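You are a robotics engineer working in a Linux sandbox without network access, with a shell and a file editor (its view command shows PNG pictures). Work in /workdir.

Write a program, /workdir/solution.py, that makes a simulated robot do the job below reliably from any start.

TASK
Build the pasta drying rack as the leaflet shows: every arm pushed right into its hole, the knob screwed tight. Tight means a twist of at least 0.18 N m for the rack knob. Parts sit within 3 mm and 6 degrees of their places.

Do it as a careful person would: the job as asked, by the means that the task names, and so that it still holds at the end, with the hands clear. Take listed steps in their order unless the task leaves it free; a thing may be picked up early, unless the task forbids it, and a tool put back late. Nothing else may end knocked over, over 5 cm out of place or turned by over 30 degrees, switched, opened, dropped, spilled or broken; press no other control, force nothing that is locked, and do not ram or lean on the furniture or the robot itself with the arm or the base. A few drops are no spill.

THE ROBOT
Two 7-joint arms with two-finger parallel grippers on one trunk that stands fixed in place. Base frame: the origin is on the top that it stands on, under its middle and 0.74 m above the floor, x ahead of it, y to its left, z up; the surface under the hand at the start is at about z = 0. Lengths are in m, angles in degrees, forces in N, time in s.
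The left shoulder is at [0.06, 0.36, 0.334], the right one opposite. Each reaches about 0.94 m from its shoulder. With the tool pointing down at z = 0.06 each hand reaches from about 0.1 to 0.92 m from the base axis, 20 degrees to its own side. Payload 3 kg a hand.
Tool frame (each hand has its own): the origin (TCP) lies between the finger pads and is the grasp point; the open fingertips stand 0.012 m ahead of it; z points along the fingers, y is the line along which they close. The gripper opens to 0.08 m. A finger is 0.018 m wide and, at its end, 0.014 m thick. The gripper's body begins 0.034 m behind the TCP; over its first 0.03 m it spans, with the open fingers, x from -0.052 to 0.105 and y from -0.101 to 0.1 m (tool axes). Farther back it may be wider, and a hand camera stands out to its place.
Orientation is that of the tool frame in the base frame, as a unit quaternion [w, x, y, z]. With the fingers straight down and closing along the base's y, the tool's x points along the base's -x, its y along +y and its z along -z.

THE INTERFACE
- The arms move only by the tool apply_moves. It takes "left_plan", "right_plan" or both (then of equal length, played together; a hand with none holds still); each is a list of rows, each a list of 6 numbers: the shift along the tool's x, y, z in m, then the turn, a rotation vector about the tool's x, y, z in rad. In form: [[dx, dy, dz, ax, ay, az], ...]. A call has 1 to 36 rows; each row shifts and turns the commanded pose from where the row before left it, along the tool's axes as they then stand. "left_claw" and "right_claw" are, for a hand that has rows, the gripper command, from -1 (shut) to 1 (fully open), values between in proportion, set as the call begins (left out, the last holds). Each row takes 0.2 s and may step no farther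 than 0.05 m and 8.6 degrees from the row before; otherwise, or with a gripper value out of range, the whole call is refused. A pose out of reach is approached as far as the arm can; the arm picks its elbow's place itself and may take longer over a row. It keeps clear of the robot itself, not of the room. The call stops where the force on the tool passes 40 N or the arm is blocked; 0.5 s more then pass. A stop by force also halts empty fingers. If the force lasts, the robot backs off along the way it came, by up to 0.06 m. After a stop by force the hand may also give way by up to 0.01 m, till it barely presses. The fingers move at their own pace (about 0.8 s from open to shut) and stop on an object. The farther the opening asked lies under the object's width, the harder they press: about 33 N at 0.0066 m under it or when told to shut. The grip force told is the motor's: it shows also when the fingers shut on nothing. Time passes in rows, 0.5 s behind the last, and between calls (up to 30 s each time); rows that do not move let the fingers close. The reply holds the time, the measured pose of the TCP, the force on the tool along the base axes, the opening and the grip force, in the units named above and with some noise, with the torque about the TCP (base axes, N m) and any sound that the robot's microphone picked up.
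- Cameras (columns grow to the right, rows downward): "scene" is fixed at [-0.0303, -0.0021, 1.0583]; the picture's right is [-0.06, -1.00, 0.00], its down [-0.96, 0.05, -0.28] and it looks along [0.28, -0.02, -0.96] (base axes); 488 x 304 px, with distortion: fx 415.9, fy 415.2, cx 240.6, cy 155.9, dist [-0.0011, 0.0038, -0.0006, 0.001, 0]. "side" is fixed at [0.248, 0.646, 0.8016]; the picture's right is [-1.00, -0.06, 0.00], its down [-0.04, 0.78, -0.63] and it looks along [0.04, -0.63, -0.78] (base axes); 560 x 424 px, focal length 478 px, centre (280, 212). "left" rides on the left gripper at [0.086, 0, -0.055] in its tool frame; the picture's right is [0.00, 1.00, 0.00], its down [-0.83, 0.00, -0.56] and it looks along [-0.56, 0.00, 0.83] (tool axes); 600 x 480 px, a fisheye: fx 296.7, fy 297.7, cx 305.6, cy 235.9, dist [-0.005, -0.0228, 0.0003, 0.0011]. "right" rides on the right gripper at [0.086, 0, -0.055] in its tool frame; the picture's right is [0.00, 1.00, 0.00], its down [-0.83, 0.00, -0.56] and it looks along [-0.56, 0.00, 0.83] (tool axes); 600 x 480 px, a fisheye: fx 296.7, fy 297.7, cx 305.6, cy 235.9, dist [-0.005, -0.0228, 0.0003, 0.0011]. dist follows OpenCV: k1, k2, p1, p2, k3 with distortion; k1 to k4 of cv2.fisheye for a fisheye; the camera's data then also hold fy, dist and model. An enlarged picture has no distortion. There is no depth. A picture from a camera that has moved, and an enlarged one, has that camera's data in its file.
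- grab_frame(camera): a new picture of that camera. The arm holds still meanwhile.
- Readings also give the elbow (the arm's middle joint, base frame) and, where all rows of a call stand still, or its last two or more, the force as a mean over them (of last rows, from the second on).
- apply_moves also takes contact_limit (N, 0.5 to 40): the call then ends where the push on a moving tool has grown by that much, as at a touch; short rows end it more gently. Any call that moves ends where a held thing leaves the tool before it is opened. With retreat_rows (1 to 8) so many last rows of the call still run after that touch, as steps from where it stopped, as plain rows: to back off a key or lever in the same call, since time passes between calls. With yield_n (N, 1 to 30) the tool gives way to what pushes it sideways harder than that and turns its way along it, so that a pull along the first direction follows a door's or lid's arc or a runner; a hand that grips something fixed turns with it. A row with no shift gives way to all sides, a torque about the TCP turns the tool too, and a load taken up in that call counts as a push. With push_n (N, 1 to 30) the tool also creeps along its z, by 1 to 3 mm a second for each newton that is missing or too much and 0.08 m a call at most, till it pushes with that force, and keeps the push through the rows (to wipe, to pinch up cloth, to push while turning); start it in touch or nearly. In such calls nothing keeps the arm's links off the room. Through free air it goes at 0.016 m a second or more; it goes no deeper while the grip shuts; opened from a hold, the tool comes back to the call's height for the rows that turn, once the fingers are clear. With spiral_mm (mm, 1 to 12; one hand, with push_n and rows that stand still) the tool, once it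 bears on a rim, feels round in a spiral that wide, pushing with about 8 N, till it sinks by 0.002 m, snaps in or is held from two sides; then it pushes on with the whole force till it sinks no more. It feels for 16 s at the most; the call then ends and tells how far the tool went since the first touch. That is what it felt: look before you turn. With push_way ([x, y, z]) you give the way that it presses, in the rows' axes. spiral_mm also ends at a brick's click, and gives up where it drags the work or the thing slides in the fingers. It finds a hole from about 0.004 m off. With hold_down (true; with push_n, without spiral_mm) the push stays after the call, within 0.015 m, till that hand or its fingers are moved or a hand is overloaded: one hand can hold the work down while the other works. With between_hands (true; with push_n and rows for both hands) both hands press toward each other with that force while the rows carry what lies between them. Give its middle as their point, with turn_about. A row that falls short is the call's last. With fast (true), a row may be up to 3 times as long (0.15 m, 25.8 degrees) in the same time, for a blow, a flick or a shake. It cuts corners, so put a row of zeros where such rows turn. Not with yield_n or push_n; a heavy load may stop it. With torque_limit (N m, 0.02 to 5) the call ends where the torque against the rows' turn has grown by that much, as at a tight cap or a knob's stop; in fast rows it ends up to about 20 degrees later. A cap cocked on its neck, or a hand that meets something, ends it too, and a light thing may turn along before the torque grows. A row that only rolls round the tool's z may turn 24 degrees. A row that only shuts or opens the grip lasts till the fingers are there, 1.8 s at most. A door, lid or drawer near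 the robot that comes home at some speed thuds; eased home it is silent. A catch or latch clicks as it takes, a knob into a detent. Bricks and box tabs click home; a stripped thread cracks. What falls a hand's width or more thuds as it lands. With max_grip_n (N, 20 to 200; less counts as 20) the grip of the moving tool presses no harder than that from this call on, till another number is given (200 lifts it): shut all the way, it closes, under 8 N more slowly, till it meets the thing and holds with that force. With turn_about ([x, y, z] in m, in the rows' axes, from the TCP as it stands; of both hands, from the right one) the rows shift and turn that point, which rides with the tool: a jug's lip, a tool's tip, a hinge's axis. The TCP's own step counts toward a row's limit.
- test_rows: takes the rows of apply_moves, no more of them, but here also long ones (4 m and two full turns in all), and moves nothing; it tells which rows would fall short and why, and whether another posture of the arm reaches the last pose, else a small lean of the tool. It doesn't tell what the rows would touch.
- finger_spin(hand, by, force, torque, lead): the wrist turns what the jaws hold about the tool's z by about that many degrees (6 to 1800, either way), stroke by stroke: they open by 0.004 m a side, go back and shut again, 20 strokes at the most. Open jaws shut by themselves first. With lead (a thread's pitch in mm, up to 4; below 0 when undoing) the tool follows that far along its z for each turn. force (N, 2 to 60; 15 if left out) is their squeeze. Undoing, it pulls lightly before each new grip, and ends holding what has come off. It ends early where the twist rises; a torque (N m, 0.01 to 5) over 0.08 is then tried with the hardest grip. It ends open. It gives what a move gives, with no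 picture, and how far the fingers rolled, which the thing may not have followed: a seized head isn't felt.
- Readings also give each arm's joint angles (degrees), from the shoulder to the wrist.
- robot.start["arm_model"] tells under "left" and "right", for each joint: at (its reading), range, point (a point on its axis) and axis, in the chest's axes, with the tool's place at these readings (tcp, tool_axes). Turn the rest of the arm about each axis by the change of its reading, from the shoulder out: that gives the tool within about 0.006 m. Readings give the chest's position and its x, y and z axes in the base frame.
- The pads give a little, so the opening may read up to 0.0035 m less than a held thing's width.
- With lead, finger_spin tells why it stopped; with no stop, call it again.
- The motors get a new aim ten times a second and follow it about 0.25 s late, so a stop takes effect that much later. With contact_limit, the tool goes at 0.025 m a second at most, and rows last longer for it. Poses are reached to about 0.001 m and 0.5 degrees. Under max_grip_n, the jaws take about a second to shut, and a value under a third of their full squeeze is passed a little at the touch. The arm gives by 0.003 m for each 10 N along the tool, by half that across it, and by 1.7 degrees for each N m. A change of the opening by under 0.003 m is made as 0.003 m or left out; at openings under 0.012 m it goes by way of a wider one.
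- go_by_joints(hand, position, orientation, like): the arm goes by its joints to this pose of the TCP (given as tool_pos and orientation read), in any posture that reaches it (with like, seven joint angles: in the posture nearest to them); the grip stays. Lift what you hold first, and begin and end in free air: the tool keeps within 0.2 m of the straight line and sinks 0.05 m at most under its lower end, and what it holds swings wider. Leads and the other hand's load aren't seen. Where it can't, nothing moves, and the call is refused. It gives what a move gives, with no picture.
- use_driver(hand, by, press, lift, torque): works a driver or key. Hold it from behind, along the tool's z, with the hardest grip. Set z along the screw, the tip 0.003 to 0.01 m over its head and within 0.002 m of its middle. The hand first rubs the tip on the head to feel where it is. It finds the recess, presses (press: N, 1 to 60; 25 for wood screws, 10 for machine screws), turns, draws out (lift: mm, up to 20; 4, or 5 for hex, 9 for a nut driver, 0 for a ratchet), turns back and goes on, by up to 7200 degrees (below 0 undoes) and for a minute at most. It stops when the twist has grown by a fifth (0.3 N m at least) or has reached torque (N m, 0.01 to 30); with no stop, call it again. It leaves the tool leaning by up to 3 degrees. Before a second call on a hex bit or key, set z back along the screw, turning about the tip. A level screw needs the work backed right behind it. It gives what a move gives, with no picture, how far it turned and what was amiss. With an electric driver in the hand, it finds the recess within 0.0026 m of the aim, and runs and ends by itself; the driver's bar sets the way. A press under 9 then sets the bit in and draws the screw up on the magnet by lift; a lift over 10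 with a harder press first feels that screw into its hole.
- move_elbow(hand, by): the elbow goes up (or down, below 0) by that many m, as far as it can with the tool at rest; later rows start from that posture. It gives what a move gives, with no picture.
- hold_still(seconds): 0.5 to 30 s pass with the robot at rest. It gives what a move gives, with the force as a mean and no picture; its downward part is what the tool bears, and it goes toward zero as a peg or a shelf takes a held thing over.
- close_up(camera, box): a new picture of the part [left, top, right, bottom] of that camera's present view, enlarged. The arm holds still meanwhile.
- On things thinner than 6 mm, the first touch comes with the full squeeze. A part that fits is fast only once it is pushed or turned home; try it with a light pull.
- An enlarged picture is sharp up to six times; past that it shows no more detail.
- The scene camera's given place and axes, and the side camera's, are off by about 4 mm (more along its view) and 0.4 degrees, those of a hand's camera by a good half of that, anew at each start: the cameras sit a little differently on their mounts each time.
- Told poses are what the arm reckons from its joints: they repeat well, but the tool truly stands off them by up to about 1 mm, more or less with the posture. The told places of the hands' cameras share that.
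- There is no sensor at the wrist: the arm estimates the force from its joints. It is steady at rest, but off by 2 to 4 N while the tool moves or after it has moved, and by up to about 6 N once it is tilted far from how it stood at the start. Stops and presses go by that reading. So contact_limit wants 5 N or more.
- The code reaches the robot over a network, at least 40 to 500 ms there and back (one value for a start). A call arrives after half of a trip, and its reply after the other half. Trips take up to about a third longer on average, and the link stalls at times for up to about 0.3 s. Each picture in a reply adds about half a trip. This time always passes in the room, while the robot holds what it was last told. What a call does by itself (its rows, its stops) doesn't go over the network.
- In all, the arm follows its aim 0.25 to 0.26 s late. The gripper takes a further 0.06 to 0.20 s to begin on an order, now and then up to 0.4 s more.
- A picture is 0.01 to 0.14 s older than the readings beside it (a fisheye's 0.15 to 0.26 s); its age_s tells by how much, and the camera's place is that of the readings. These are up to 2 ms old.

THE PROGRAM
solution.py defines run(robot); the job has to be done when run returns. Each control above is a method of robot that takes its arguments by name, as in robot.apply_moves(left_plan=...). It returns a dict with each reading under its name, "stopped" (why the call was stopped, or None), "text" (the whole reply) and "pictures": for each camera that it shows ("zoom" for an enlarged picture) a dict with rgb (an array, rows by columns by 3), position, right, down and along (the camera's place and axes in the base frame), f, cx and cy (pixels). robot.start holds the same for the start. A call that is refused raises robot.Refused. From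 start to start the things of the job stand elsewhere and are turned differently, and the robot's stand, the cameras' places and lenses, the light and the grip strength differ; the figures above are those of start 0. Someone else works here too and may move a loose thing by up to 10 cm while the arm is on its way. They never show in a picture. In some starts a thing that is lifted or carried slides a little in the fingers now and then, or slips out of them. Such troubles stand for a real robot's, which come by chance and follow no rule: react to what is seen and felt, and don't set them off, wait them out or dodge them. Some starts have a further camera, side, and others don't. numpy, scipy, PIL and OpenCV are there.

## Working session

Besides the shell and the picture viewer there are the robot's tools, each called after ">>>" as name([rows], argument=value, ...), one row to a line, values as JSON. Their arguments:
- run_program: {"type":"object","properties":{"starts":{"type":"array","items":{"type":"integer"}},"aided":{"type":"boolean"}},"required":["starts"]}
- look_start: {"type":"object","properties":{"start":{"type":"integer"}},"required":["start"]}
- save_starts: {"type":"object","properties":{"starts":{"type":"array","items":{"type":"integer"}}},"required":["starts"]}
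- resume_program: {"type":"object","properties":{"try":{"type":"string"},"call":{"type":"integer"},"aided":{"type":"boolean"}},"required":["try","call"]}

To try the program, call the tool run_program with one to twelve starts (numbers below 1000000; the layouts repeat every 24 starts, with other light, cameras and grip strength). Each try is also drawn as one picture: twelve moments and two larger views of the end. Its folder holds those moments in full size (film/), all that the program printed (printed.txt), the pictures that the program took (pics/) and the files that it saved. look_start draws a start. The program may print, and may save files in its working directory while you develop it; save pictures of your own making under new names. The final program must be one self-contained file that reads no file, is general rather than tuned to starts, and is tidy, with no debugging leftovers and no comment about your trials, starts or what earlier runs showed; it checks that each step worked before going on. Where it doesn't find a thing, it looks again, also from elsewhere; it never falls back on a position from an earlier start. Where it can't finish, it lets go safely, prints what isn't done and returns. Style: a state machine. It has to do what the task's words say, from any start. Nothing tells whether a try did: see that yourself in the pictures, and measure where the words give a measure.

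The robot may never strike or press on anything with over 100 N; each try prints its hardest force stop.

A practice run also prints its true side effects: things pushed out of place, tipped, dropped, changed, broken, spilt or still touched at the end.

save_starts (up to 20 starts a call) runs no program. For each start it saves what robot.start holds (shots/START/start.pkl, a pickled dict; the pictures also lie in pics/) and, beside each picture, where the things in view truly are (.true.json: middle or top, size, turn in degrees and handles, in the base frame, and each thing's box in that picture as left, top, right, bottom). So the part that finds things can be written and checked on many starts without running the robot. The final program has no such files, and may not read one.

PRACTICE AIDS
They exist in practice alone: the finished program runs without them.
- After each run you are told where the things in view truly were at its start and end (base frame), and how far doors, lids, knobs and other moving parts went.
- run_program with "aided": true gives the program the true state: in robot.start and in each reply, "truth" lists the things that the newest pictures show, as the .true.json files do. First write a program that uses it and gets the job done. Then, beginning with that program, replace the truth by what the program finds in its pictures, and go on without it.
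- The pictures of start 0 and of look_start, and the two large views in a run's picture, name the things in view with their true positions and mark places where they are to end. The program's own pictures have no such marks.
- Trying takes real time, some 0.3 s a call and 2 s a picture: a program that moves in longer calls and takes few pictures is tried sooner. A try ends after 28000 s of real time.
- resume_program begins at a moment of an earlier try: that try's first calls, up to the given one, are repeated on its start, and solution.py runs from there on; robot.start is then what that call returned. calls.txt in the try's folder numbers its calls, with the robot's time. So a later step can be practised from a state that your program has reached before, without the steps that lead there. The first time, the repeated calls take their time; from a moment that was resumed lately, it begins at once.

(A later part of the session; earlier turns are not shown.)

```bash
cd /workdir && cat src/50_body.py src/52_plan.py src/54_bench.py
```

```text
# ---------------------------------------------------------------- the robot


class Setback(Exception):
    """A step did not work; the state machine looks again, near the clue if there is one, and retries."""

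    def __init__(self, why, clue=None):
        super().__init__(why)
        self.clue = clue


class StandLost(Setback):
    """The stand has to be found anew."""


class Body:
    """The robot's controls in terms of poses."""

    def __init__(self, robot):
        self.robot, self.reading = robot, robot.start
        chest = Pose(robot.start["chest position"], np.array(robot.start["chest axes"]).T)
        self.arms = {hand: ArmModel(robot.start["arm_model"][hand], chest) for hand in HANDS}
        self.lens = {name: Picture(data) for name, data in robot.start["pictures"].items()}
        self.mount = {hand: self.pose(hand).inverse() * self.lens[hand].told for hand in HANDS}
        self.correction = {name: Pose() for name in self.lens}

    def pose(self, hand):
        w, x, y, z = self.reading[hand + "_orientation"]
        return Pose(self.reading[hand + "_tool_pos"], Rotation.from_quat([x, y, z, w]).as_matrix())

    def joints(self, hand):
        return np.radians(self.reading[hand + "_joint angles"])

    def opening(self, hand):
        return self.reading[hand + "_width"]

    def force(self, hand):
        return np.array(self.reading[hand + "_force"])

    def swing(self, hand, q, pose):
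        """Goes by the joints to a pose, in the posture nearest to q."""
        x, y, z, w = Rotation.from_matrix(pose.R).as_quat()
        self.reading = self.robot.go_by_joints(hand=hand, position=pose.p.tolist(), like=np.degrees(q).tolist(),
                                               orientation=[float(v) for v in (w, x, y, z)])
        return self.reading["stopped"]

    def glide(self, hand, goal, pace=0.035, opening=None, settle=0, **options):
        """Goes straight to a pose, at most pace in a row, and tells why it was stopped, if it was."""
        here = self.pose(hand)
        distance, angle = here.gap(goal)
        count = int(max(distance / pace, angle / 0.13)) + 1
        poses = [here.toward(goal, k / count) for k in range(count + 1)]
        steps = [a.inverse() * b for a, b in zip(poses, poses[1:])]
        rows = [[*step.p.tolist(), *rotvec(step.R).tolist()] for step in steps] + [[0.0] * 6] * settle
        if opening is not None:
            options[hand + "_claw"] = opening / 0.04 - 1
        for first in range(0, len(rows), 36):
            self.reading = self.robot.apply_moves(**{hand + "_plan": rows[first:first + 36]}, **options)
            if self.reading["stopped"]:
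                break
        return self.reading["stopped"]

    def nudge(self, hand, offsets):
        """Passes small offsets from where the tool is told to be, so that a push that it has is kept."""
        steps = np.diff([np.zeros(3), *offsets], axis=0) @ self.pose(hand).R
        self.reading = self.robot.apply_moves(**{hand + "_plan": [[*step.tolist(), 0, 0, 0] for step in steps]})
        return self.reading["stopped"]

    def jaws(self, hand, opening, **options):
        """Sets the opening, with the arm at rest."""
        self.reading = self.robot.apply_moves(**{hand + "_plan": [[0.0] * 6], hand + "_claw": opening / 0.04 - 1}, **options)

    def spin(self, hand, degrees):
        """Screws on what is between the fingers, and tells why it stopped early, if it did."""
        self.reading = self.robot.finger_spin(hand=hand, by=degrees, force=20, torque=KNOB_TORQUE, lead=1000 * STUD_PITCH)
        return self.reading["stopped"]

    def camera(self, name, tool=None):
        """A camera's frame; for a hand's camera, with the tool as it stands or at the given pose."""
        told = (tool or self.pose(name)) * self.mount[name] if name in HANDS else self.lens[name].told
        return told * self.correction[name]

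    def look(self, name, points=None):
        """A picture from a camera, enlarged round the points if any are given."""
        lens = self.lens[name]
        if points is None and name in HANDS:
            return Picture(self.robot.grab_frame(camera=name)["pictures"][name], self.correction[name], self.solids(name))
        low, high = np.zeros(2), lens.size
        if points is not None:
            pixels = lens.project(points, self.camera(name))
            half = np.clip(np.ptp(pixels, axis=0).max() / 2, 50, lens.size.min() / 2)
            middle = np.clip((pixels.min(0) + pixels.max(0)) / 2, half, lens.size - half)
            low, high = middle - half, middle + half
        reply = self.robot.close_up(camera=name, box=[int(v) for v in (*low, *high)])
        return Picture(reply["pictures"]["zoom"], self.correction[name], self.solids(name))

    def solids(self, camera=None):
        """The robot's own parts, as they may block the view of this camera."""
        balls, boxes = [], []
        for hand in HANDS:
            tool, arm = self.pose(hand), self.arms[hand]
            centres, radii = arm.spheres(self.joints(hand), finger_spheres(self.opening(hand)))
            keep = np.ones(len(radii), bool)
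            if hand == camera:
                keep[len(arm.link):len(arm.link) + len(arm.hand)] = False
                boxes.append((tool * Pose((0, 0, -0.07)), np.array([0.0235, 0.102, 0.0335])))
            balls += [(c, c, r) for c, r in zip(centres[0, keep], radii[keep])]
        return Obstacles(rods=balls, boxes=boxes)
# ---------------------------------------------------------------- planning approaches


class Way:
    """An approach at a fixed orientation: the tool passes the leads (offsets from the goal) and ends at the goal.

    Fine holds the spheres of the fingers and their load, which may pass closer to things than the hand's body.
    """

    def __init__(self, goal, leads, fine, cost=0.0, grip=None):
        self.goal, self.leads, self.fine, self.cost, self.grip = goal, leads, fine, cost, grip

    def poses(self):
        return [self.goal.shifted(lead) for lead in self.leads]

    def points(self):
        """Places of the tool from the goal outward."""
        corners = [np.zeros(3)] + self.leads[::-1]
        steps = [np.linspace(a, b, 4)[1:] for a, b in zip(corners, corners[1:])]
        return self.goal.p + np.vstack([corners[0]] + steps)


class Reach:
    """A way that a hand can go, with its posture at the way's beginning; the score tells how easily."""

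    def __init__(self, hand, way, posture, score):
        self.hand, self.way, self.posture, self.score = hand, way, posture, score


def best(reaches):
    return max(filter(None, reaches), key=lambda reach: reach.score, default=None)


def ease(gap):
    """The worth of a gap to the obstacles: 1 when it is ample."""
    return np.minimum(gap / 0.03, 1)


def plan(hand, arm, obstacles, ways, costs, rng, posture):
    """The best of the ways for this arm, if it can go any, near the given posture."""
    R, points, cost = np.array([way.goal.R for way in ways]), np.array([way.points() for way in ways]), np.array(costs)

    def gap(spheres):
        centres = points[:, :, None] + np.einsum("nij,nkj->nki", R, spheres[..., :3])[:, None]
        return ((obstacles + arm.foot).distance(centres) - spheres[:, None, :, 3]).min((1, 2))

    gaps = np.minimum(gap(np.array([arm.hand] * len(ways))), 5 * gap(np.array([way.fine for way in ways])) + 0.01)
    hope = ease(gaps) - cost
    order = [k for k in np.argsort(-hope, kind="stable") if gaps[k] > LEAST_GAP]
    found, space = None, Space(arm, obstacles)
    for first in range(0, len(order), 16):
        batch = np.repeat(order[first:first + 16], 12 if len(order) > 4 else 40)
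        seeds = arm.seeds(points[batch, 0], rng)
        for _ in range(3):
            if found and found.score > hope[order[first]] - 0.15:
                return found
            paths, reached = arm.follow(R[batch], points[batch], seeds)
            if not reached.any():
                break
            batch, paths = batch[reached], paths[reached]
            clear = np.minimum(gaps[batch], space.clearance(paths[:, ::3].reshape(-1, 7)).reshape(len(batch), -1).min(1))
            score = ease(clear) - cost[batch] - arm.strain(paths).max(1) - 0.03 * np.linalg.norm(paths[:, -1] - posture, axis=1)
            k = np.argmax(np.where(clear > LEAST_GAP, score, -np.inf))
            if clear[k] > LEAST_GAP:
                found = best([found, Reach(hand, ways[batch[k]], paths[k, -1], score[k])])
            parents = np.repeat(np.argsort(-score)[:8], 8)
            batch, seeds = batch[parents], paths[parents, 0] + rng.normal(size=(len(parents), 7)) * 0.3
    return found


def load_spheres(kind, grip):
    """Spheres round the fingers, a little open, and round the part that they hold."""
    return np.vstack([finger_spheres(kind.opening), Part(kind, grip).spheres()])


def end_grip(kind, spin, lean):
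    """Where a round part sits in the tool when it is taken from its top, the tool leaning from its axis."""
    height = kind.grip_height if abs(lean) < np.pi / 2 else -0.004
    return pointing_down(height * UP, spin, lean).inverse()


def side_grip(shift, lean):
    """Where an arm sits in the tool, its z toward the camera, when it is taken that far along it from its middle."""
    return Pose(-shift * np.array([1, 0, 0]) + 0.004 * UP, axes(heading(0), -UP)).turned((0, lean, 0), 0.004 * UP)


def grasp(part, grip, cost=0.0):
    """The way to take a part with this grip."""
    goal = part.pose * grip.inverse()
    return Way(goal, [-0.075 * goal.z], finger_spheres(part.kind.opening), cost, grip)


def round_grasps(part, leans):
    return [grasp(part, end_grip(part.kind, spin, lean), 0.7 * abs(lean))
            for lean in leans for spin in np.arange(24) * np.pi / 12]


def turning_grasps(part, lean):
    """Ways to take a part that is on its side or its head, the tool leaning so far from its axis."""
    upward = Part(part.kind, Pose(part.pose.p, axes(part.pose.z, UP + 0.01 * heading(0))))
    ways = [grasp(upward, end_grip(part.kind, spin, lean)) for spin in np.arange(24) * np.pi / 12]
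    return [way for way in ways if abs(way.goal.y[2]) < 0.2 and way.goal.z[2] < -0.5]


def arm_grasps(part, grips):
    """Ways to take a lying arm, from either end, with each (grip, cost); off the ground, with the fingertips."""
    shallower = 0.0035 * (part.pose.p[2] < 0.019) * UP
    return [grasp(Part(ARM, Pose(part.pose.p, axes(end * part.pose.z, UP))), grip.shifted(shallower), cost)
            for end in (-1, 1) for grip, cost in grips]


def arm_grips(shifts, leans):
    return [(side_grip(shift, np.radians(lean)), 8 * abs(shift) + 0.012 * abs(lean)) for shift in shifts for lean in leans]


ARM_GRIPS = arm_grips((0, -0.018, 0.018), (0, -20, 20))
AWKWARD_ARM_GRIPS = arm_grips((0, -0.03, 0.03, -0.055, 0.055), (0, 20, -20, -35, -50))


def settings(held, spot):
    """Ways to put the held part down on a spot: upright or nearly so, but flat if it is an arm or is held head down."""
    wanted, ways = np.pi / 2 * (held.kind is ARM or held.pose.z[2] > 0), []
    spheres = load_spheres(held.kind, held.pose)
    for lean in np.radians(np.arange(-50, 31, 5)):
        tool = pointing_down(spot, 0, lean)
        miss = abs(Part(held.kind, tool * held.pose).tilt - wanted)
        if miss < 0.4:
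            lowest = (tool(spheres[:, :3])[:, 2] - spheres[:, 3]).min()
            tool = tool.shifted((0.005 - lowest) * UP - flat(tool.R @ held.pose.p))
            goals = [tool.turned(spin * UP, spot) for spin in np.arange(12) * np.pi / 6]
            ways += [Way(goal, [-0.075 * goal.z], finger_spheres(held.kind.opening), 3 * miss) for goal in goals]
    return ways


def sight(goal, target, seen_at):
    """The lead from which the target is seen at this place in the tool frame."""
    return target - goal(seen_at)


def insertions(rack, hole, grips):
    """Ways to bring an arm in front of its hole; they begin above and aside, where the hub is in view."""
    seat, ways = rack.arm(hole), []
    for grip, cost in grips:
        goal = seat * grip.inverse()
        before = (HOLE_DEPTH + 0.004) * seat.z
        for side in (-1, 1):
            leads = [before + 0.13 * UP + side * 0.06 * seat.y, before + 0.04 * UP, before]
            ways.append(Way(goal, leads, load_spheres(ARM, grip), cost, grip))
    return ways


def pushings(arm):
    """Ways to push an arm to this pose, with the side of the shut fingers on its end."""
    ways = []
    for lean in np.radians([0, 20, 40]):
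        for side in (0, np.pi):
            goal = pointing_down(arm(ARM.half * UP), bearing(-arm.z) + side, lean * np.cos(side))
            goal = goal * Pose((0.009 * np.cos(side), 0, -0.005 - 0.007 * lean))
            before = (HOLE_DEPTH + 0.002) * arm.z
            ways.append(Way(goal, [before - 0.06 * goal.z, before], finger_spheres(0), lean / 2))
    return ways


def threadings(rack, grip):
    """Ways to lower the next part of the stack onto the post, as far as the hand can go with it."""
    kind, seat, ways = STACK[rack.height], rack.seat(rack.height), []
    for spin in np.arange(0, 2 * np.pi, np.pi / (2 if kind in HUBS else 12)):
        goal = seat.turned(spin * UP) * grip.inverse()
        goal = goal.shifted(max(0, STUD_TOP - 0.024 - goal.p[2]) * UP)
        above = (STUD_TOP + 0.005 + kind.half - (goal * grip).p[2]) * UP
        view = sight(goal, rack.pose(POST_TOP * UP), 0.09 * UP)
        ways.append(Way(goal, [view, above], finger_spheres(kind.opening), 0.0, grip))
    return ways


def overlooks(spot, solids, rng):
    """Ways to hold the camera well above a spot, looking down at it past the solids."""
    ways, round_about = [], spot + np.vstack([ring(0.05, 0, 6)[0], ring(0.12, 0, 12)[0]])
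    for facing in np.arange(8) * np.pi / 4:
        for back in (-0.12, 0.0, 0.12):
            goal = pointing_down(spot + 0.37 * UP + (0.05 - back) * heading(facing), facing, 2.3 * back - 0.5)
            hidden = solids.blocks(round_about, goal((0.086, 0, -0.055))).mean()
            ways.append(Way(goal, [], finger_spheres(0.08), 2 * abs(back) + 2 * hidden + rng.uniform(0, 0.2)))
    return ways


def stand_views(rack, facings):
    """Ways to hold the hand over the post, its camera turned to one of the facings; the first is preferred."""
    return [Way(pointing_down(rack.pose.p + SAFE_HEIGHT * UP, facing), [], finger_spheres(0.08), abs(wrap(facing - facings[0])) / 2)
            for facing in facings]


def arm_views(rack, holes, aside):
    """Ways to look down on the arms of these holes, best from outside them or so far aside from there."""
    middle = np.mean([rack.arm(hole).p for hole in holes], axis=0)
    inward = bearing(rack.pose.p - middle) + aside
    return [Way(pointing_down(flat(middle) + SAFE_HEIGHT * UP, inward + turn), [], finger_spheres(0.08), abs(turn) / 2)
            for turn in np.radians([0, -30, 30, -60, 60, -90, 90])]
# ---------------------------------------------------------------- what is on the table


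class Bench:
    """What is known of the table: the room, the rack, the loose parts, and where the ground is bare."""

    PITCH = 0.004

    def __init__(self, room):
        self.room, self.rack, self.parts = room, Rack(None), []
        self.grid = level_grid((0.08, room.right), (room.front, room.left), self.PITCH, 0.004)
        self.bare = np.zeros(self.grid.shape[:2], bool)

    def solids(self, rack=None, leave_out=None, bare=False):
        """Everything in the way, but for one loose part or one place on the rack."""
        solids = self.room.solids + (rack or self.rack).solids(bare, leave_out)
        return sum((part.solids() for part in self.parts if part is not leave_out), solids)

    def loose(self, kind):
        """The loose parts of a kind, the nearest to the rack first."""
        parts = [part for part in self.parts if part.kind is kind]
        return sorted(parts, key=lambda part: np.linalg.norm(part.pose.p - self.rack.pose.p))

    def missing(self):
        """The kinds of part of which fewer are known than the rack still needs."""
        return [kind for kind, count in Counter(self.rack.needs()).items() if len(self.loose(kind)) < count]

    def note(self, part):
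        """Takes a found part in, unless a better one is known at its place."""
        rivals = [other for other in self.parts if part.overlaps(other)]
        if all(other.quality < part.quality for other in rivals):
            self.parts = [other for other in self.parts if other not in rivals] + [part]

    def note_ground(self, picture):
        """Marks where the picture shows an even colour, and so neither a thing nor the edge of a mat."""
        seen = picture.shows(self.grid.reshape(-1, 3)).reshape(self.bare.shape)
        seen = cv2.erode(seen.astype(np.uint8), np.ones((5, 5))) > 0
        tone = warmth(sample(smooth(picture.rgb.astype(np.float32), 2), picture.project(self.grid)))
        even = cv2.morphologyEx(tone, cv2.MORPH_GRADIENT, np.ones((3, 3))) < 0.2
        self.bare[seen] = even[seen]

    def free_spots(self, radius, vacated=None):
        """Places with bare ground this far round them; the ground under a thing that will be moved counts as bare."""
        free = self.bare & self.room.holds(self.grid)
        for part in self.parts:
            free &= part.solids().distance(self.grid * (1, 1, 0) + part.pose.p[2] * UP) > 0.005
        if vacated is not None:
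            free |= vacated.distance(self.grid) < 0.012
        room = cv2.distanceTransform(np.pad(free, 1).astype(np.uint8), cv2.DIST_L2, 5)[1:-1, 1:-1] * self.PITCH
        return self.grid[::4, ::4][room[::4, ::4] > radius] * (1, 1, 0)

    def lookouts(self):
        """Places over which to look, so that all the table is seen."""
        spots = level_grid((0.1, self.room.right + 0.15), (self.room.front - 0.1, self.room.left), 0.19, 0.02)
        return list(spots.reshape(-1, 3))
```

```bash
cd /workdir && cat src/60_worker.py src/65_gauge.py
```

```text
# ---------------------------------------------------------------- moving

PARKED = np.radians([-22, -72, 0, 144, 0, 110, -22])
HEADROOM = Obstacles(planes=[(UP, 0.05)])


class Worker:
    """Moves one hand at a time among the things on the bench."""

    def __init__(self, body, bench):
        self.body, self.bench = body, bench
        self.rng = np.random.default_rng(0)
        self.hand = HANDS[0]
        self.held = None  # the part in that hand, with its pose in the tool frame
        self.exits = []  # the poses that lead from a tight place back to free air
        self.reach, self.snags = None, []  # the last reach, and those that ended in a setback

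    @property
    def tool(self):
        return self.body.pose(self.hand)

    @property
    def force(self):
        return self.body.force(self.hand)

    def other_arm(self, hand, parked):
        other = other_hand(hand)
        centres, radii = self.body.arms[other].spheres(PARKED if parked else self.body.joints(other), finger_spheres(0.08))
        near = slice(None) if not parked else radii > 0.03
        return Obstacles(rods=[(c, c, r + Space.SELF_MARGIN / 2) for c, r in zip(centres[0, near], radii[near])])

    def plan(self, hand, ways, solids):
        """The best of the ways for a hand; those that have failed before count as hard."""
        posture = self.body.joints(hand) if hand == self.hand else PARKED
        snags = [snag.way.goal for snag in self.snags if snag.hand == hand]
        costs = [way.cost + 0.6 * sum(np.dot(way.goal.gap(snag), (100, 3)) < 1 for snag in snags) for way in ways]
        return ways and plan(hand, self.body.arms[hand], solids + self.other_arm(hand, True), ways, costs, self.rng, posture)

    def plan_either(self, ways, solids):
        """Plans for the hand that is at work, and for the other as well if that one is free to rest and has it hard."""
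        reach = self.plan(self.hand, ways, solids)
        if self.held or (reach and reach.score > 0.5):
            return reach
        return best([reach, self.plan(other_hand(self.hand), ways, solids)])

    def shun(self):
        self.snags += filter(None, [self.reach])
        self.reach = None

    def travel(self, reach, opening=None):
        """Takes the hand to the beginning of its way, with the other arm parked."""
        if not reach:
            raise Setback("out of reach")
        self.leave()
        self.reach = reach
        self.park(other_hand(reach.hand))
        self.hand = reach.hand
        beginning = (reach.way.poses() + [reach.way.goal])[0]
        self._route(self.hand, reach.posture, beginning)
        self.move(beginning, settle=2, opening=opening)

    def hover(self, spot):
        """Takes a camera over a spot of the table, and tells whether that could be done."""
        bench = self.bench
        standing = sum((arm.foot for arm in self.body.arms.values()), POLE + bench.rack.solids())
        near_table = bench.room.holds(spot + ring(0.08, 0, 8)[0]).any()
        reach = near_table and self.plan_either(overlooks(spot, standing, self.rng), bench.solids())
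        if reach:
            self.travel(reach)
        return bool(reach)

    def leave(self, **options):
        """Goes back to free air."""
        exits, self.exits = self.exits, []
        for pose in exits:
            self.body.glide(self.hand, pose, settle=2 * (pose is exits[-1]), **options)
        self.check()

    def park(self, hand):
        if np.abs(self.body.joints(hand) - PARKED).max() > 0.2:
            self._route(hand, PARKED, self.body.arms[hand].forward(PARKED))

    def stand_back(self):
        self.leave()
        self.park(other_hand(self.hand))
        self.park(self.hand)

    def _route(self, hand, goal, pose):
        arm, here = self.body.arms[hand], self.body.joints(hand)
        riding = finger_spheres(self.body.opening(hand))
        if self.held and hand == self.hand:
            riding = np.vstack([riding, self.held.spheres()])
        space = Space(arm, self.bench.solids() + HEADROOM + self.other_arm(hand, False), riding)
        route = space.route(here, goal, self.rng) or space.route(here, goal, self.rng, 0.008)
        if route is None:
            raise Setback("no free path")
        for corner in route:
            count = int(np.abs((corner - here) / [1, 1, 1, 1, 1.5, 1.5, 2.6]).max()) + 1
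            for q in np.linspace(here, corner, count + 1)[1:]:
                try:
                    self.check(self.body.swing(hand, q, pose if np.allclose(q, goal) else arm.forward(q)))
                except self.body.robot.Refused:
                    for step in np.linspace(here, q, 5)[1:]:
                        self.check(self.body.glide(hand, arm.forward(step)))
                here = q

    def check(self, stopped=None):
        """Raises if the held part is gone or the move was stopped."""
        if self.held and not self.grips(self.held.kind):
            name, self.held = self.held.kind.name, None
            raise Setback(f"the {name} slipped out", self.tool.p)
        if stopped:
            raise Setback(stopped)

    def grips(self, kind):
        return -0.0055 < self.body.opening(self.hand) - 2 * kind.radius < 0.003

    def move(self, pose, **options):
        """Goes straight through free air."""
        for _ in range(2):
            self.check(self.body.glide(self.hand, pose, **options))
            distance, angle = self.tool.gap(pose)
            if distance < 0.003 and angle < 0.04:
                return
        raise Setback("the arm fell short")

    def aim(self, pose):
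        """Goes to a pose as exactly as the arm can."""
        self.move(pose, settle=1)
        if self.tool.gap(pose)[0] > 0.0005:
            self.move(pose, settle=1)

    def feel(self, pose, limit=7):
        """Goes slowly toward a pose till it touches something, and tells how much of the way is left."""
        way = unit(pose.p - self.tool.p)
        self.body.glide(self.hand, pose, pace=0.005, contact_limit=limit)
        self.check()
        return float((pose.p - self.tool.p) @ way)

    def grope(self, way):
        """Presses lightly along the way and circles ever wider; tells whether the held part dropped in."""
        start, across = self.tool.p, axes(way, self.tool.y)
        self.body.nudge(self.hand, [0.0025 * way])
        for radius in (0.001, 0.0015, 0.002, 0.0025):
            circle = ring(radius, 0, 12)[0] @ across.T
            self.check(self.body.nudge(self.hand, [*circle, circle[0], np.zeros(3)]))
            if (self.tool.p - start) @ way > 0.0015:
                return True
        self.body.nudge(self.hand, [-0.0025 * way])
        return False

    def work_in(self, goal):
        """Feels its way to a pose, past the rims that the held part catches on; tells whether it got there."""
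        way = unit(goal.p - self.tool.p)
        for _ in range(4):
            if self.feel(goal) < 0.0025:
                return True
            if not self.grope(way):
                return False
            goal = self.tool.shifted(((goal.p - self.tool.p) @ way) * way)
        return False

    def wriggle(self, aside, ahead):
        """Steps aside and goes ahead in a narrow helix, so that a tip that grazes a rim slips past it."""
        circles = np.tile(ring(0.0006, 0, 7)[0], (2, 1)) @ axes(ahead, self.tool.y).T
        helix = circles + np.linspace(0, 1, len(circles))[:, None] * ahead
        self.check(self.body.nudge(self.hand, aside + np.array([np.zeros(3), *helix, ahead, ahead])))

    def press(self, goal, way):
        """Goes slowly to a pose, and on along the way in tiny steps till something pushes back."""
        free = self.force
        self.move(goal.shifted(-0.001 * way), pace=0.003, settle=2)
        for _ in range(5):
            if (free - self.force) @ way > 3.5:
                break
            self.check(self.body.nudge(self.hand, [0.0007 * way] * 2))

    def take(self, part, way):
        """Goes down round a part with the grip of this way, and shuts the fingers on it."""
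        kind, goal = part.kind, part.pose * way.grip.inverse()
        self.exits = [goal.shifted(way.leads[0])]
        self.move(goal.shifted(-0.035 * goal.z))
        if all(self.feel(goal) > 0.0035 for _ in range(2)):
            raise Setback(f"the hand met something at the {kind.name}", part.pose.p)
        self.body.jaws(self.hand, 0.0)
        if not self.grips(kind):
            self.body.jaws(self.hand, kind.opening)
            raise Setback(f"the fingers missed the {kind.name}", part.pose.p)
        self.held = Part(kind, self.tool.inverse() * part.pose)

    def release(self):
        self.body.jaws(self.hand, self.held.kind.opening)
        self.held = None

    def spin(self, degrees):
        """Screws the knob on by so much, ending with open fingers; tells whether it stood the full twist."""
        self.held = None
        return "torque asked for" in (self.body.spin(self.hand, degrees) or "")

    def look(self, points=None):
        return self.body.look(self.hand, points)
# ---------------------------------------------------------------- measuring


class Gauge:
    """Measures things with the camera of the hand that is at work, and keeps what is known of the rack up to date."""

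    def __init__(self, worker):
        self.worker, self.rack = worker, worker.bench.rack

    def hiding(self, leave_out=None, bare=False):
        """The rack and the held part, as they may block the view."""
        solids, held = self.rack.solids(bare, leave_out), self.worker.held
        return solids + Part(held.kind, self.worker.tool * held.pose).solids() if held else solids

    def fit(self, part, spread, others, shape=None):
        """Fits a part that is about where it is thought to be; the spread is along its own axes."""
        picture = self.worker.look(part.extent(0.004 + 2 * max(spread[:3])))
        return Fit([picture], shape or part.kind.shape, part.pose, spread, part.pose.R, others).search()

    def grip(self):
        """Sees how the held part sits in the fingers, which leave it free only to slide and to swivel between them."""
        held, tool = self.worker.held, self.worker.tool
        kind, part = held.kind, Part(held.kind, tool * held.pose)
        picture, fits = self.worker.look(part.extent(0.008)), []
        for scale in (1, 4):
            spread = np.array([0.002 * scale, 0.0006, 0.002 * scale, 0.01, 0.05 * scale, 0.01])
            fits.append(Fit([picture], kind.rough, part.pose, spread, tool.R).search())
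            if fits[-1].quality > 0.6:
                break
        fit = max(fits, key=lambda fit: fit.quality)
        if fit.quality < 0.42:
            raise Setback(f"the {kind.name} can't be made out in the fingers")
        if kind in HUBS and part.tilt < UPRIGHT:
            pose = spun(fit.pose, best_spin([fit], kind.shape))
            fit = Fit([picture], kind.shape, pose, (0.0005, 0.0005, 0.0005, 0.01, 0.01, 0.04), pose.R).refine()
        held.pose = tool.inverse() * fit.pose
        return held.pose

    def spot_stand(self, camera):
        """Where the stand is, roughly, if this camera shows it."""
        body = self.worker.body
        for _, guess in Overhead(body.look(camera), self.worker.bench.room, 0.003).guesses(ROUND_STAND, [Pose()], 2):
            picture, built = body.look(camera, Rack(guess).extent()), Rack(guess, self.rack.height)
            fit = Fit([picture], ROUND_STAND, guess, (0.006, 0.006, 0.004, 0.003, 0.003, 0), others=built.solids(True)).search()
            if fit.quality > 0.5:
                return Pose(flat(fit.pose.p), rot(self.rack.bearing * UP))
        return None

    def fit_stand(self, shape, spread):
        """Fits the stand to a picture of the whole of it and one of its stud."""
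        rack, look = self.rack, self.worker.look
        pictures = [look(rack.extent()), look(ball(rack.pose((POST_TOP - 0.008) * UP), 0.028))]
        fit = Fit(pictures, shape, rack.pose, spread, others=self.hiding(bare=True)).search()
        if fit.quality < 0.5:
            raise StandLost("the stand is not where it was")
        return fit

    def stand(self):
        """Sees where the stand is, to a fraction of a millimetre."""
        pose = self.fit_stand(STAND, (0.003, 0.003, 0.0005, 0.001, 0.001, 0)).pose
        self.rack.pose = Pose(pose.p, axes(UP, pose.x)).shifted(POST_TOP * flat(pose.z))
        return self.rack.pose

    def stand_bearing(self, fits):
        """Finds how the stand is turned, by its post while that shows and else by its top hub."""
        rack, shape = self.rack, STAND
        if RED in STACK[:rack.height]:
            level, shape = STACK.index(RED), RED.shape
            seats = [Rack(fit.pose).seat(level) for fit in fits]
            fits = [Fit(fit.pictures, RED.rough, seat, (0.001, 0.001, 0.001, 0.02, 0.02, 0), others=self.hiding(level)).search()
                    for fit, seat in zip(fits, seats)]
        rack.bearing += wrap(square_bearing(fits, shape) - rack.bearing, np.pi / 2)
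        rack.pose = spun(rack.pose, rack.bearing)

    def on_post(self, pose):
        """Where the next part of the stack is, if it is on the post at about this pose."""
        kind = STACK[self.rack.height]
        fit = self.fit(Part(kind, pose), (0.001, 0.001, 0.002, 0.02, 0.02, 0), self.hiding(), kind.rough)
        return fit.pose if fit.quality > 0.5 and abs(fit.pose.p[2] - pose.p[2]) < 0.003 else None

    def hub(self, level):
        """Sees where a hub on the post is, and with it the rack, which a push may have shifted."""
        seat = self.rack.seat(level)
        fit = self.fit(Part(STACK[level], seat), (0.002, 0.002, 0.0007, 0.02, 0.02, 0.04), self.hiding(level))
        if fit.quality < 0.45:
            raise StandLost("the rack is not where it was")
        self.rack.pose = self.rack.pose.shifted(flat(fit.pose.p - seat.p))
        return fit.pose

    def peep(self, level, hub):
        """Sees a hub through the gap between the fingers; where too little of it shows, it is taken to have stayed."""
        fit = self.fit(Part(STACK[level], hub), (0.003, 0.003, 0.0004, 0.003, 0.003, 0.03), self.hiding(level))
        return fit.pose if fit.quality > 0.5 and fit.seen > 0.12 else hub

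    def arm(self, hole):
        """Tells whether a hole has an arm in it; if so, notes that, and whether it stands proud of its seat."""
        rack, seat = self.rack, self.rack.arm(hole)
        picture = self.worker.look(Part(ARM, seat).extent(0.02))
        rack.proud.pop(hole, None)
        tip = (seat * Pose(-ARM.half * UP)).turned(-DROOP * seat.y)
        for out in (0.001, 0.009):
            fit = Fit([picture], ARM_FROM_TIP, tip.shifted(out * tip.z), (0.001, 0.001, 0.004, 0.04, 0.025, 0),
                      tip.R, self.hiding(hole)).search()
            if fit.quality > 0.5 and fit.seen > 0.5:
                play = out + fit.offset()[2]
                rack.filled.add(hole)
                if play > MOST_PLAY:
                    rack.proud[hole] = fit.pose * Pose((ARM.half - play) * UP)
                return True
        return False

    def knob(self):
        """Where the knob is on the stud, if it is there."""
        level = STACK.index(KNOB)
        guess = self.rack.seat(level).shifted(0.003 * UP)
        fit = self.fit(Part(KNOB, guess), (0.0007, 0.0007, 0.004, 0.02, 0.02, 0), self.hiding(level))
        return fit.pose if fit.quality > 0.45 else None
```

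```bash
cd /workdir && cat src/70_choose.py src/90_job.py
```

```text
# ---------------------------------------------------------------- choosing what to do

LEANS = np.radians([0, -20, 20, -35, -50])


class Errand:
    """A part to take by this reach, the state that puts it away, and the hole that it is for, if any."""

    def __init__(self, part, reach, then, score, hole=None):
        self.part, self.reach, self.then, self.score, self.hole = part, reach, then, score, hole


def worth(option):
    return option.score if option else -2.0


class Chooser:
    """Works out which hand does what, and what has to be moved first so that every step can be reached."""

    def __init__(self, worker):
        self.worker, self.bench = worker, worker.bench

    def insertion(self, hand, hole, grips=ARM_GRIPS, rack=None):
        rack = rack or self.bench.rack
        return self.worker.plan(hand, insertions(rack, hole, grips), self.bench.solids(rack, hole[0]))

    def threading(self, hand, grip, rack=None):
        rack = rack or self.bench.rack
        return self.worker.plan(hand, threadings(rack, grip), self.bench.solids(rack, bare=True))

    def hardest_hole(self, pose):
        """How easy the hardest of all holes would be to fill with the stand at this pose."""
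        scores = []
        for hole in Rack(pose).holes():
            rack = Rack(pose, hole[0] + 1, set(Rack(pose).holes(hole[0] + 1)) - {hole})
            left = worth(self.insertion(HANDS[0], hole, rack=rack))
            scores.append(left if left > 0.3 else max(left, worth(self.insertion(HANDS[1], hole, rack=rack))))
        return min(scores)

    def better_site(self):
        """A pose near by for the bare stand, if there is too little room round it where it is."""
        bench, here = self.bench, self.bench.rack.pose
        score, site = self.hardest_hole(here), None
        if score > 0:
            return None
        fixed = sum((arm.foot for arm in self.worker.body.arms.values()), bench.room.solids)
        spots = bench.free_spots(BASE_RADIUS + 0.006, bench.rack.solids())
        merit = 3 * np.minimum(fixed.distance(spots + 0.26 * UP), 0.235) - np.linalg.norm(spots - here.p, axis=1)
        for spot in spots[np.argsort(-merit)[:5]]:
            there = self.hardest_hole(Pose(spot, here.R))
            if there > score + 0.2:
                score, site = there, Pose(spot, here.R)
            if score > 0.2:
                break
        return site

    def stacking(self, part, rack):
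        """The errand that puts a part on the post of this rack."""
        errands = []
        for hand in HANDS:
            take = self.worker.plan(hand, round_grasps(part, LEANS[:1 if part.kind is KNOB else 3]), self.bench.solids(rack, part))
            put = take and self.threading(hand, take.way.grip, rack)
            if put:
                then = State.SCREW if part.kind is KNOB else State.THREAD
                errands.append(Errand(part, take, then, take.score + min(put.score - 0.5, 0)))
        return best(errands)

    def next_errand(self):
        """The next step of the leaflet, or a part that has to be moved first."""
        rack = self.bench.rack
        if errand := self.clearing():
            return errand
        return self.arming() if rack.open_holes() else self.stacking(self.bench.loose(STACK[rack.height])[0], rack)

    def clearing(self):
        """The errand that moves a part from where it could hardly be taken when its turn comes, if there is one."""
        rack = self.bench.rack
        for level in range(rack.height, len(STACK)):
            kind = STACK[level]
            part = self.bench.loose(kind)[STACK[rack.height:level].count(kind)]
            if part.tilt > UPRIGHT:
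                return self.turning(part)
            later = 1 if part.handy else worth(self.stacking(part, rack.before(level)))
            if later < 0.2:
                now = self.worker.plan_either(round_grasps(part, LEANS), self.bench.solids(leave_out=part))
                if worth(now) > later + 0.3:
                    return Errand(part, now, State.SET_DOWN, now.score)
            part.handy = True
        return None

    def turning(self, part):
        """The errand that turns a fallen part by a quarter, from its head onto its side or from there onto its foot."""
        errands, solids = [], self.bench.solids(leave_out=part)
        for lean in np.radians([40, 50, 60, 70] if part.tilt < np.pi - UPRIGHT else [130, 140, 150]):
            for sign in (-1, 1):
                take = self.worker.plan_either(turning_grasps(part, sign * lean), solids)
                put = take and self.setting_down(take.hand, Part(part.kind, take.way.grip))
                if put:
                    errands.append(Errand(part, take, State.SET_DOWN, take.score + put.score))
        return best(errands)

    def setting_down(self, hand, held):
        """The reach that puts a held part on a bare spot where it is easily taken, even beside the finished rack."""
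        bench, rack, kind = self.bench, self.bench.rack.before(len(STACK) - 1), held.kind
        spots = bench.free_spots(max(kind.radius, kind.half) + 0.014)
        solids = sum((arm.foot for arm in self.worker.body.arms.values()), bench.solids(rack))
        span = np.linalg.norm(spots - flat(self.worker.body.arms[hand].shoulder), axis=1)
        merit = 3 * np.minimum(solids.distance(spots + 0.17 * UP), 0.14) - np.abs(span - 0.45) / 3
        reach = None
        for spot in spots[np.argsort(-merit)[:40:5]]:
            reach = best([reach, self.worker.plan(hand, settings(held, spot), bench.solids(rack))])
            if worth(reach) > 0.2:
                break
        return reach

    def arming(self):
        """The errand that brings an arm to an open hole: the arms near the rack go first, each by its easier hand."""
        holes = self.bench.rack.open_holes()
        puts = {(hand, hole): self.insertion(hand, hole) for hand in HANDS for hole in holes}
        found = None
        for rank, part in enumerate(self.bench.loose(ARM)):
            solids = self.bench.solids(leave_out=part)
            for hand in HANDS:
                hole = max(holes, key=lambda hole: min(worth(puts[hand, hole]), 0.4) - worth(puts[other_hand(hand), hole]) / 3)
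                put = puts[hand, hole]
                take = put and self.worker.plan(hand, arm_grasps(part, [(put.way.grip, 0)]), solids)
                if put and worth(take) < 0.2:
                    take = self.worker.plan(hand, arm_grasps(part, ARM_GRIPS), solids)
                    put = take and self.insertion(hand, hole, [(take.way.grip, 0)])
                if take and put:
                    score = min(take.score, put.score) + (take.score + put.score) / 4 - 0.1 * rank
                    found = best([found, Errand(part, take, State.INSERT, score, hole)])
            if worth(found) > 0.35 - 0.1 * rank:
                break
        return found or self.freeing()

    def freeing(self):
        """The errand that takes an arm, by whatever grip will do, to where it can be taken properly."""
        for part in self.bench.loose(ARM):
            if take := self.worker.plan_either(arm_grasps(part, AWKWARD_ARM_GRIPS), self.bench.solids(leave_out=part)):
                return Errand(part, take, State.SET_DOWN, take.score)
        return None
# ---------------------------------------------------------------- the job


class State(Enum):
    SURVEY = auto()
    FIND_STAND = auto()
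    CALIBRATE = auto()
    SEARCH = auto()
    MOVE_STAND = auto()
    CHOOSE = auto()
    PICK = auto()
    SET_DOWN = auto()
    THREAD = auto()
    INSERT = auto()
    PUSH = auto()
    SCREW = auto()
    TIGHTEN = auto()
    INSPECT = auto()
    RECOVER = auto()
    FINISH = auto()
    END = auto()


class Job:
    """The state machine: each state is the method of its name, which returns the next state."""

    def __init__(self, robot):
        self.body, self.state = Body(robot), State.SURVEY
        self.bench = self.worker = self.gauge = self.chooser = self.errand = self.trouble = self.clue = None
        self.calibrated = self.sited = False
        self.inspected = True
        self.setbacks = Counter()  # by the number of parts that the rack then lacked

    def run(self):
        while self.state is not State.END:
            try:
                self.state = getattr(self, self.state.name.lower())()
            except (Setback, self.body.robot.Refused) as trouble:
                self.trouble, self.state = trouble, State.RECOVER

    def survey(self):
        """Lifts both hands over the table and sees where its edges, the walls and the leaflet are."""
        body = self.body
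        for hand, side in zip(HANDS, (1, -1)):
            here = body.pose(hand)
            body.glide(hand, here.shifted(max(0, SAFE_HEIGHT - here.p[2]) * UP))
            body.glide(hand, pointing_down((0.38, 0.36 * side, 0.42), 0), settle=2)
        pictures = [body.look(hand) for hand in HANDS]
        self.bench = Bench(Room(pictures))
        for picture in pictures:
            self.bench.note_ground(picture)
        self.worker = Worker(body, self.bench)
        self.gauge, self.chooser = Gauge(self.worker), Chooser(self.worker)
        return State.FIND_STAND

    def find_stand(self):
        """Seeks the stand's base with the cameras as they are, and then from over one place after another."""
        worker, rack = self.worker, self.bench.rack
        rack.pose, self.calibrated = None, False
        overheads = (worker.hand for spot in self.bench.lookouts() if worker.hover(spot))
        for camera in chain(HANDS, ["scene"], overheads):
            rack.pose = self.gauge.spot_stand(camera)
            if rack.pose:
                return State.CHOOSE
        raise StandLost("the stand is not to be seen")

    def calibrate(self):
        """Looks at the stand from three sides with each hand, to correct its camera and to see how the post is turned."""
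        worker, rack, fits = self.worker, self.bench.rack, []
        for hand in HANDS:
            toward = bearing(rack.pose.p - self.body.arms[hand].shoulder)
            for turn in np.radians([-60, 0, 60]):
                views = stand_views(rack, toward + turn + np.radians([0, -20, 20, -40, 40]))
                worker.travel(worker.plan(hand, views, self.bench.solids()))
                fits.append(self.gauge.fit_stand(ROUND_STAND, (0.007, 0.007, 0.005, 0.005, 0.005, 0)))
            self.body.correction[hand] *= mount_error(fits[-3:])
        self.gauge.stand_bearing(fits)
        self.gauge.stand()
        self.calibrated = True
        return State.CHOOSE

    def search(self):
        """Looks over the table, from the clue outward, till no part is missing."""
        bench, clue = self.bench, self.clue
        spots, self.clue = bench.lookouts(), None
        if clue is None:
            clue = bench.rack.pose.p
        else:
            self.look_over(flat(clue))
        spot = clue
        while spots and bench.missing():
            spot = spots.pop(np.argmin([np.linalg.norm(other - clue) + np.linalg.norm(other - spot) / 2 for other in spots]))
            self.look_over(spot)
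        if bench.missing():
            raise Setback(f"no {bench.missing()[0].name} is to be found")
        return State.CHOOSE

    def look_over(self, spot):
        """Notes the parts and the bare ground round a spot; once things have gone wrong, parts may lie anyhow."""
        worker, bench = self.worker, self.bench
        if worker.hover(spot):
            picture = worker.look(spot + ring(0.2, 0, 16)[0])
            picture.blockers += POLE + bench.rack.solids()
            bench.note_ground(picture)
            odd = [rests for rests in ODD_RESTS if self.setbacks and rests[0].rough in [kind.rough for kind in bench.missing()]]
            for part in find_parts(picture, bench.room, USUAL_RESTS + odd):
                bench.note(part)

    def move_stand(self):
        """Lifts the bare stand by its post to a place near by, if the hands couldn't reach round it where it is."""
        worker, rack = self.worker, self.bench.rack
        site = self.chooser.better_site()
        if site:
            ways = [grasp(Part(POST, rack.pose), end_grip(POST, spin, 0)) for spin in np.arange(4) * np.pi / 2]
            reach = worker.plan_either(ways, self.bench.solids(bare=True))
            worker.travel(reach, POST.opening)
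            worker.take(Part(POST, self.gauge.stand()), reach.way)
            here, hold = worker.tool, reach.way.grip.inverse()
            self.body.glide(worker.hand, here.shifted(0.012 * UP), pace=0.004)
            self.body.glide(worker.hand, (site * hold).shifted(0.012 * UP), pace=0.008)
            self.body.glide(worker.hand, site * hold, pace=0.002, settle=2)
            worker.release()
            rack.pose = Pose(flat(worker.tool.p), site.R)
            worker.exits = [worker.tool.shifted(0.1 * UP)]
            worker.leave()
            self.gauge.stand()
        self.sited = True
        return State.CHOOSE

    def choose(self):
        """Sees to what is not known or not right yet, and then picks the next step of the leaflet."""
        bench, rack = self.bench, self.bench.rack
        for wanted, state in ((rack.pose is None, State.FIND_STAND), (self.worker.held, State.SET_DOWN),
                              (not self.calibrated, State.CALIBRATE), (not self.inspected, State.INSPECT),
                              (rack.proud, State.PUSH), (self.clue is not None or bench.missing(), State.SEARCH),
                              (not self.sited, State.MOVE_STAND), (not rack.faults(), State.FINISH),
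                              (not rack.needs(), State.TIGHTEN)):
            if wanted:
                return state
        self.errand = self.chooser.next_errand()
        if not self.errand:
            nearest = bench.loose(ARM if rack.open_holes() else STACK[rack.height])[0]
            bench.parts.remove(nearest)
            raise Setback(f"the next {nearest.kind.name} can't be reached", nearest.pose.p)
        return State.PICK

    def pick(self):
        """Looks at the part once more from close by, takes it and lifts it."""
        worker, part, way = self.worker, self.errand.part, self.errand.reach.way
        kind, expected = part.kind, way.goal * way.grip
        worker.travel(self.errand.reach, kind.opening)
        spread = (0.004, 0.003, 0.004, 0.02, 0.03, 0) if kind is ARM else (0.003, 0.003, 0.004, 0.1, 0.1, 0)
        fit = self.gauge.fit(Part(kind, expected), spread, self.gauge.hiding(), kind.rough)
        part.pose = fit.pose
        distance, angle = expected.gap(fit.pose)
        if fit.quality > 0.45 and (distance > 0.012 or angle > 0.2):
            return State.CHOOSE
        self.bench.parts.remove(part)
        if fit.quality <= 0.45:
            raise Setback(f"the {kind.name} is not where it was", expected.p)
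        worker.take(part, way)
        worker.leave(pace=0.015)
        self.gauge.grip()
        return self.errand.then

    def set_down(self):
        """Puts the held part on a bare spot, as nearly upright as its grip allows."""
        worker, kind = self.worker, self.worker.held.kind
        reach = self.chooser.setting_down(worker.hand, worker.held)
        worker.travel(reach)
        goal = reach.way.goal
        worker.exits = reach.way.poses()
        worker.move(goal.shifted(0.018 * UP))
        worker.feel(goal.shifted(-0.012 * UP))
        part = Part(kind, worker.tool * worker.held.pose, 0.0, handy=True)
        worker.release()
        worker.leave()
        if part.tilt < 0.15:
            self.bench.note(part)
        else:
            self.clue = part.pose.p
        return State.CHOOSE

    def over_post(self):
        """Brings the held part just over the stud, and returns its way down."""
        worker = self.worker
        worker.travel(self.chooser.threading(worker.hand, worker.held.pose))
        self.gauge.stand()
        way = min(threadings(self.bench.rack, self.gauge.grip()), key=lambda way: worker.tool.gap(way.goal)[1])
        worker.exits = way.poses()[::-1]
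        worker.aim(worker.exits[0])
        return way

    def thread(self):
        """Lowers a hub or a spacer onto the post, lets it slide to its seat and sees that it is there."""
        worker, rack = self.worker, self.bench.rack
        kind, way = worker.held.kind, self.over_post()
        if not worker.work_in(way.goal):
            raise StandLost(f"the {kind.name} doesn't go onto the post")
        worker.release()
        worker.leave()
        if not self.gauge.on_post(rack.seat(rack.height)):
            raise Setback(f"the {kind.name} is not on its seat", rack.pose.p)
        rack.height += 1
        return State.CHOOSE

    def insert(self):
        """Brings the held arm before its hole, pushes it in till the rack pushes back, and sees that it stays."""
        worker, gauge, rack, hole = self.worker, self.gauge, self.bench.rack, self.errand.hole
        reach = self.chooser.insertion(worker.hand, hole, [(worker.held.pose, 0)])
        worker.travel(reach)
        view, above, before = reach.way.leads
        hub = gauge.hub(hole[0])
        seat = rack.arm(hole).shifted((hub.p - rack.arm(hole).p)[2] * UP)
        worker.move((seat * worker.held.pose.inverse()).shifted(above), settle=1)
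        for _ in range(3):
            goal = seat * gauge.grip().inverse()
            worker.exits = [goal.shifted(before), goal.shifted(above)]
            worker.aim(goal.shifted(before))
            if self.enter(hole, hub):
                break
            worker.move(goal.shifted(before), pace=0.002)
        else:
            raise Setback("the arm doesn't find its hole")
        worker.press(goal, -seat.z)
        worker.release()
        worker.exits = [goal.shifted(0.04 * UP), goal.shifted(view)]
        worker.leave()
        gauge.hub(hole[0])
        if not gauge.arm(hole):
            raise Setback("the arm is not in its hole", seat.p)
        return State.CHOOSE

    def enter(self, hole, hub):
        """Puts the held arm's tip into the hole, and tells whether it went in rather than pushed the rack away."""
        worker, rack, level = self.worker, self.bench.rack, hole[0]
        inward, free = -rack.arm(hole).z, worker.force
        hub = self.gauge.peep(level, hub)
        way = rack.arm(hole, hub)((HOLE_DEPTH - ARM.half) * UP) - (worker.tool * worker.held.pose)(-ARM.half * UP)
        worker.wriggle(way - (way @ inward) * inward, (way @ inward + 0.006) * inward)
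        return (free - worker.force) @ inward < 3.5 and (self.gauge.peep(level, hub).p - hub.p) @ inward < 0.0025

    def push(self):
        """Pushes an arm that stands proud of its seat home, with shut fingers on its end."""
        worker, rack = self.worker, self.bench.rack
        hole, home = rack.proud.popitem()
        self.inspected = False
        reach = worker.plan_either(pushings(home), self.bench.solids(leave_out=hole))
        worker.travel(reach, 0.0)
        worker.exits = reach.way.poses()[::-1]
        worker.move(worker.exits[0])
        worker.press(reach.way.goal, -home.z)
        worker.move(worker.exits[0], pace=0.002)
        self.setbacks[len(rack.needs())] += 1
        return State.CHOOSE

    def screw(self):
        """Sets the knob on the stud and gives it its first turns."""
        worker = self.worker
        way = self.over_post()
        worker.feel(way.goal, 6)
        if abs((worker.tool * worker.held.pose).p[2] - KNOB.half - STUD_TOP) > 0.004:
            raise Setback("the knob doesn't meet the stud")
        worker.spin(720)
        self.bench.rack.height += 1
        return State.TIGHTEN

    def tighten(self):
        """Turns the knob till it is down on the hub and has stood the full twist twice."""
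        worker, rack, level = self.worker, self.bench.rack, len(STACK) - 1
        reach = worker.plan_either(round_grasps(Part(KNOB, rack.seat(level)), [0]), self.bench.solids(leave_out=level))
        worker.travel(reach, KNOB.opening)
        self.gauge.hub(level - 1)
        worker.exits, stops = reach.way.poses(), 0
        for _ in range(8):
            knob = self.gauge.knob()
            if knob is None:
                rack.height -= 1
                raise Setback("the knob is not on the stud", rack.pose.p)
            if stops >= 2 and knob.p[2] < rack.seat(level).p[2] + 0.002:
                rack.tight, self.inspected = True, False
                return State.CHOOSE
            worker.aim(Pose(knob.p + KNOB.grip_height * UP, axes(-UP, worker.tool.x)))
            stops = stops + 1 if worker.spin(1800) else 0
        raise Setback("the knob doesn't get tight")

    def inspect(self):
        """Looks at the rack from all round, and notes what is truly on it."""
        worker, gauge, rack = self.worker, self.gauge, self.bench.rack
        if rack.height < len(STACK) - 1 and not rack.open_holes():
            worker.travel(worker.plan_either(stand_views(rack, np.arange(8) * np.pi / 4), self.bench.solids()))
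            gauge.stand()
            if gauge.on_post(rack.seat(rack.height)):
                rack.height += 1
            elif perched := gauge.on_post(rack.pose * Pose((POST_TOP + STACK[rack.height].half) * UP)):
                self.bench.note(Part(STACK[rack.height], perched, handy=True))
        for number in range(4):
            holes = [hole for hole in rack.holes(rack.height) if hole[1] == number]
            for aside in (0, 0.6, -0.6):
                if holes:
                    worker.travel(worker.plan_either(arm_views(rack, holes, aside), self.bench.solids()))
                    gauge.hub(rack.holes(rack.height)[-1][0])
                    holes = [hole for hole in holes if not gauge.arm(hole) and hole in rack.filled]
            rack.filled -= set(holes)
        self.inspected = True
        return State.CHOOSE

    def recover(self):
        """Gets the hand clear after a setback and decides how to go on."""
        worker, trouble = self.worker, self.trouble
        stage = len(self.bench.rack.needs()) if worker else None
        self.setbacks[stage] += 1
        if not worker or self.setbacks[stage] > PATIENCE:
            return State.FINISH
        worker.shun()
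        worker.leave()
        if getattr(trouble, "clue", None) is not None:
            self.clue = trouble.clue
        if isinstance(trouble, StandLost):
            return State.FIND_STAND
        if worker.held and self.setbacks[stage] % 2:
            return self.errand.then
        if self.bench.rack.pose and np.linalg.norm(flat(worker.tool.p - self.bench.rack.pose.p)) < 0.3:
            self.inspected = False
        return State.CHOOSE

    def finish(self):
        """Puts down what is still held, takes the hands clear and tells what isn't done."""
        if self.worker:
            with suppress(Setback, self.body.robot.Refused):
                if self.worker.held:
                    self.set_down()
            with suppress(Setback, self.body.robot.Refused):
                self.worker.stand_back()
        faults = self.bench.rack.faults() if self.bench else ["nothing is built"]
        print(f"Not done: {'; '.join(faults)} ({self.trouble})." if faults else "The rack is built.")
        return State.END


def run(robot):
    Job(robot).run()
```

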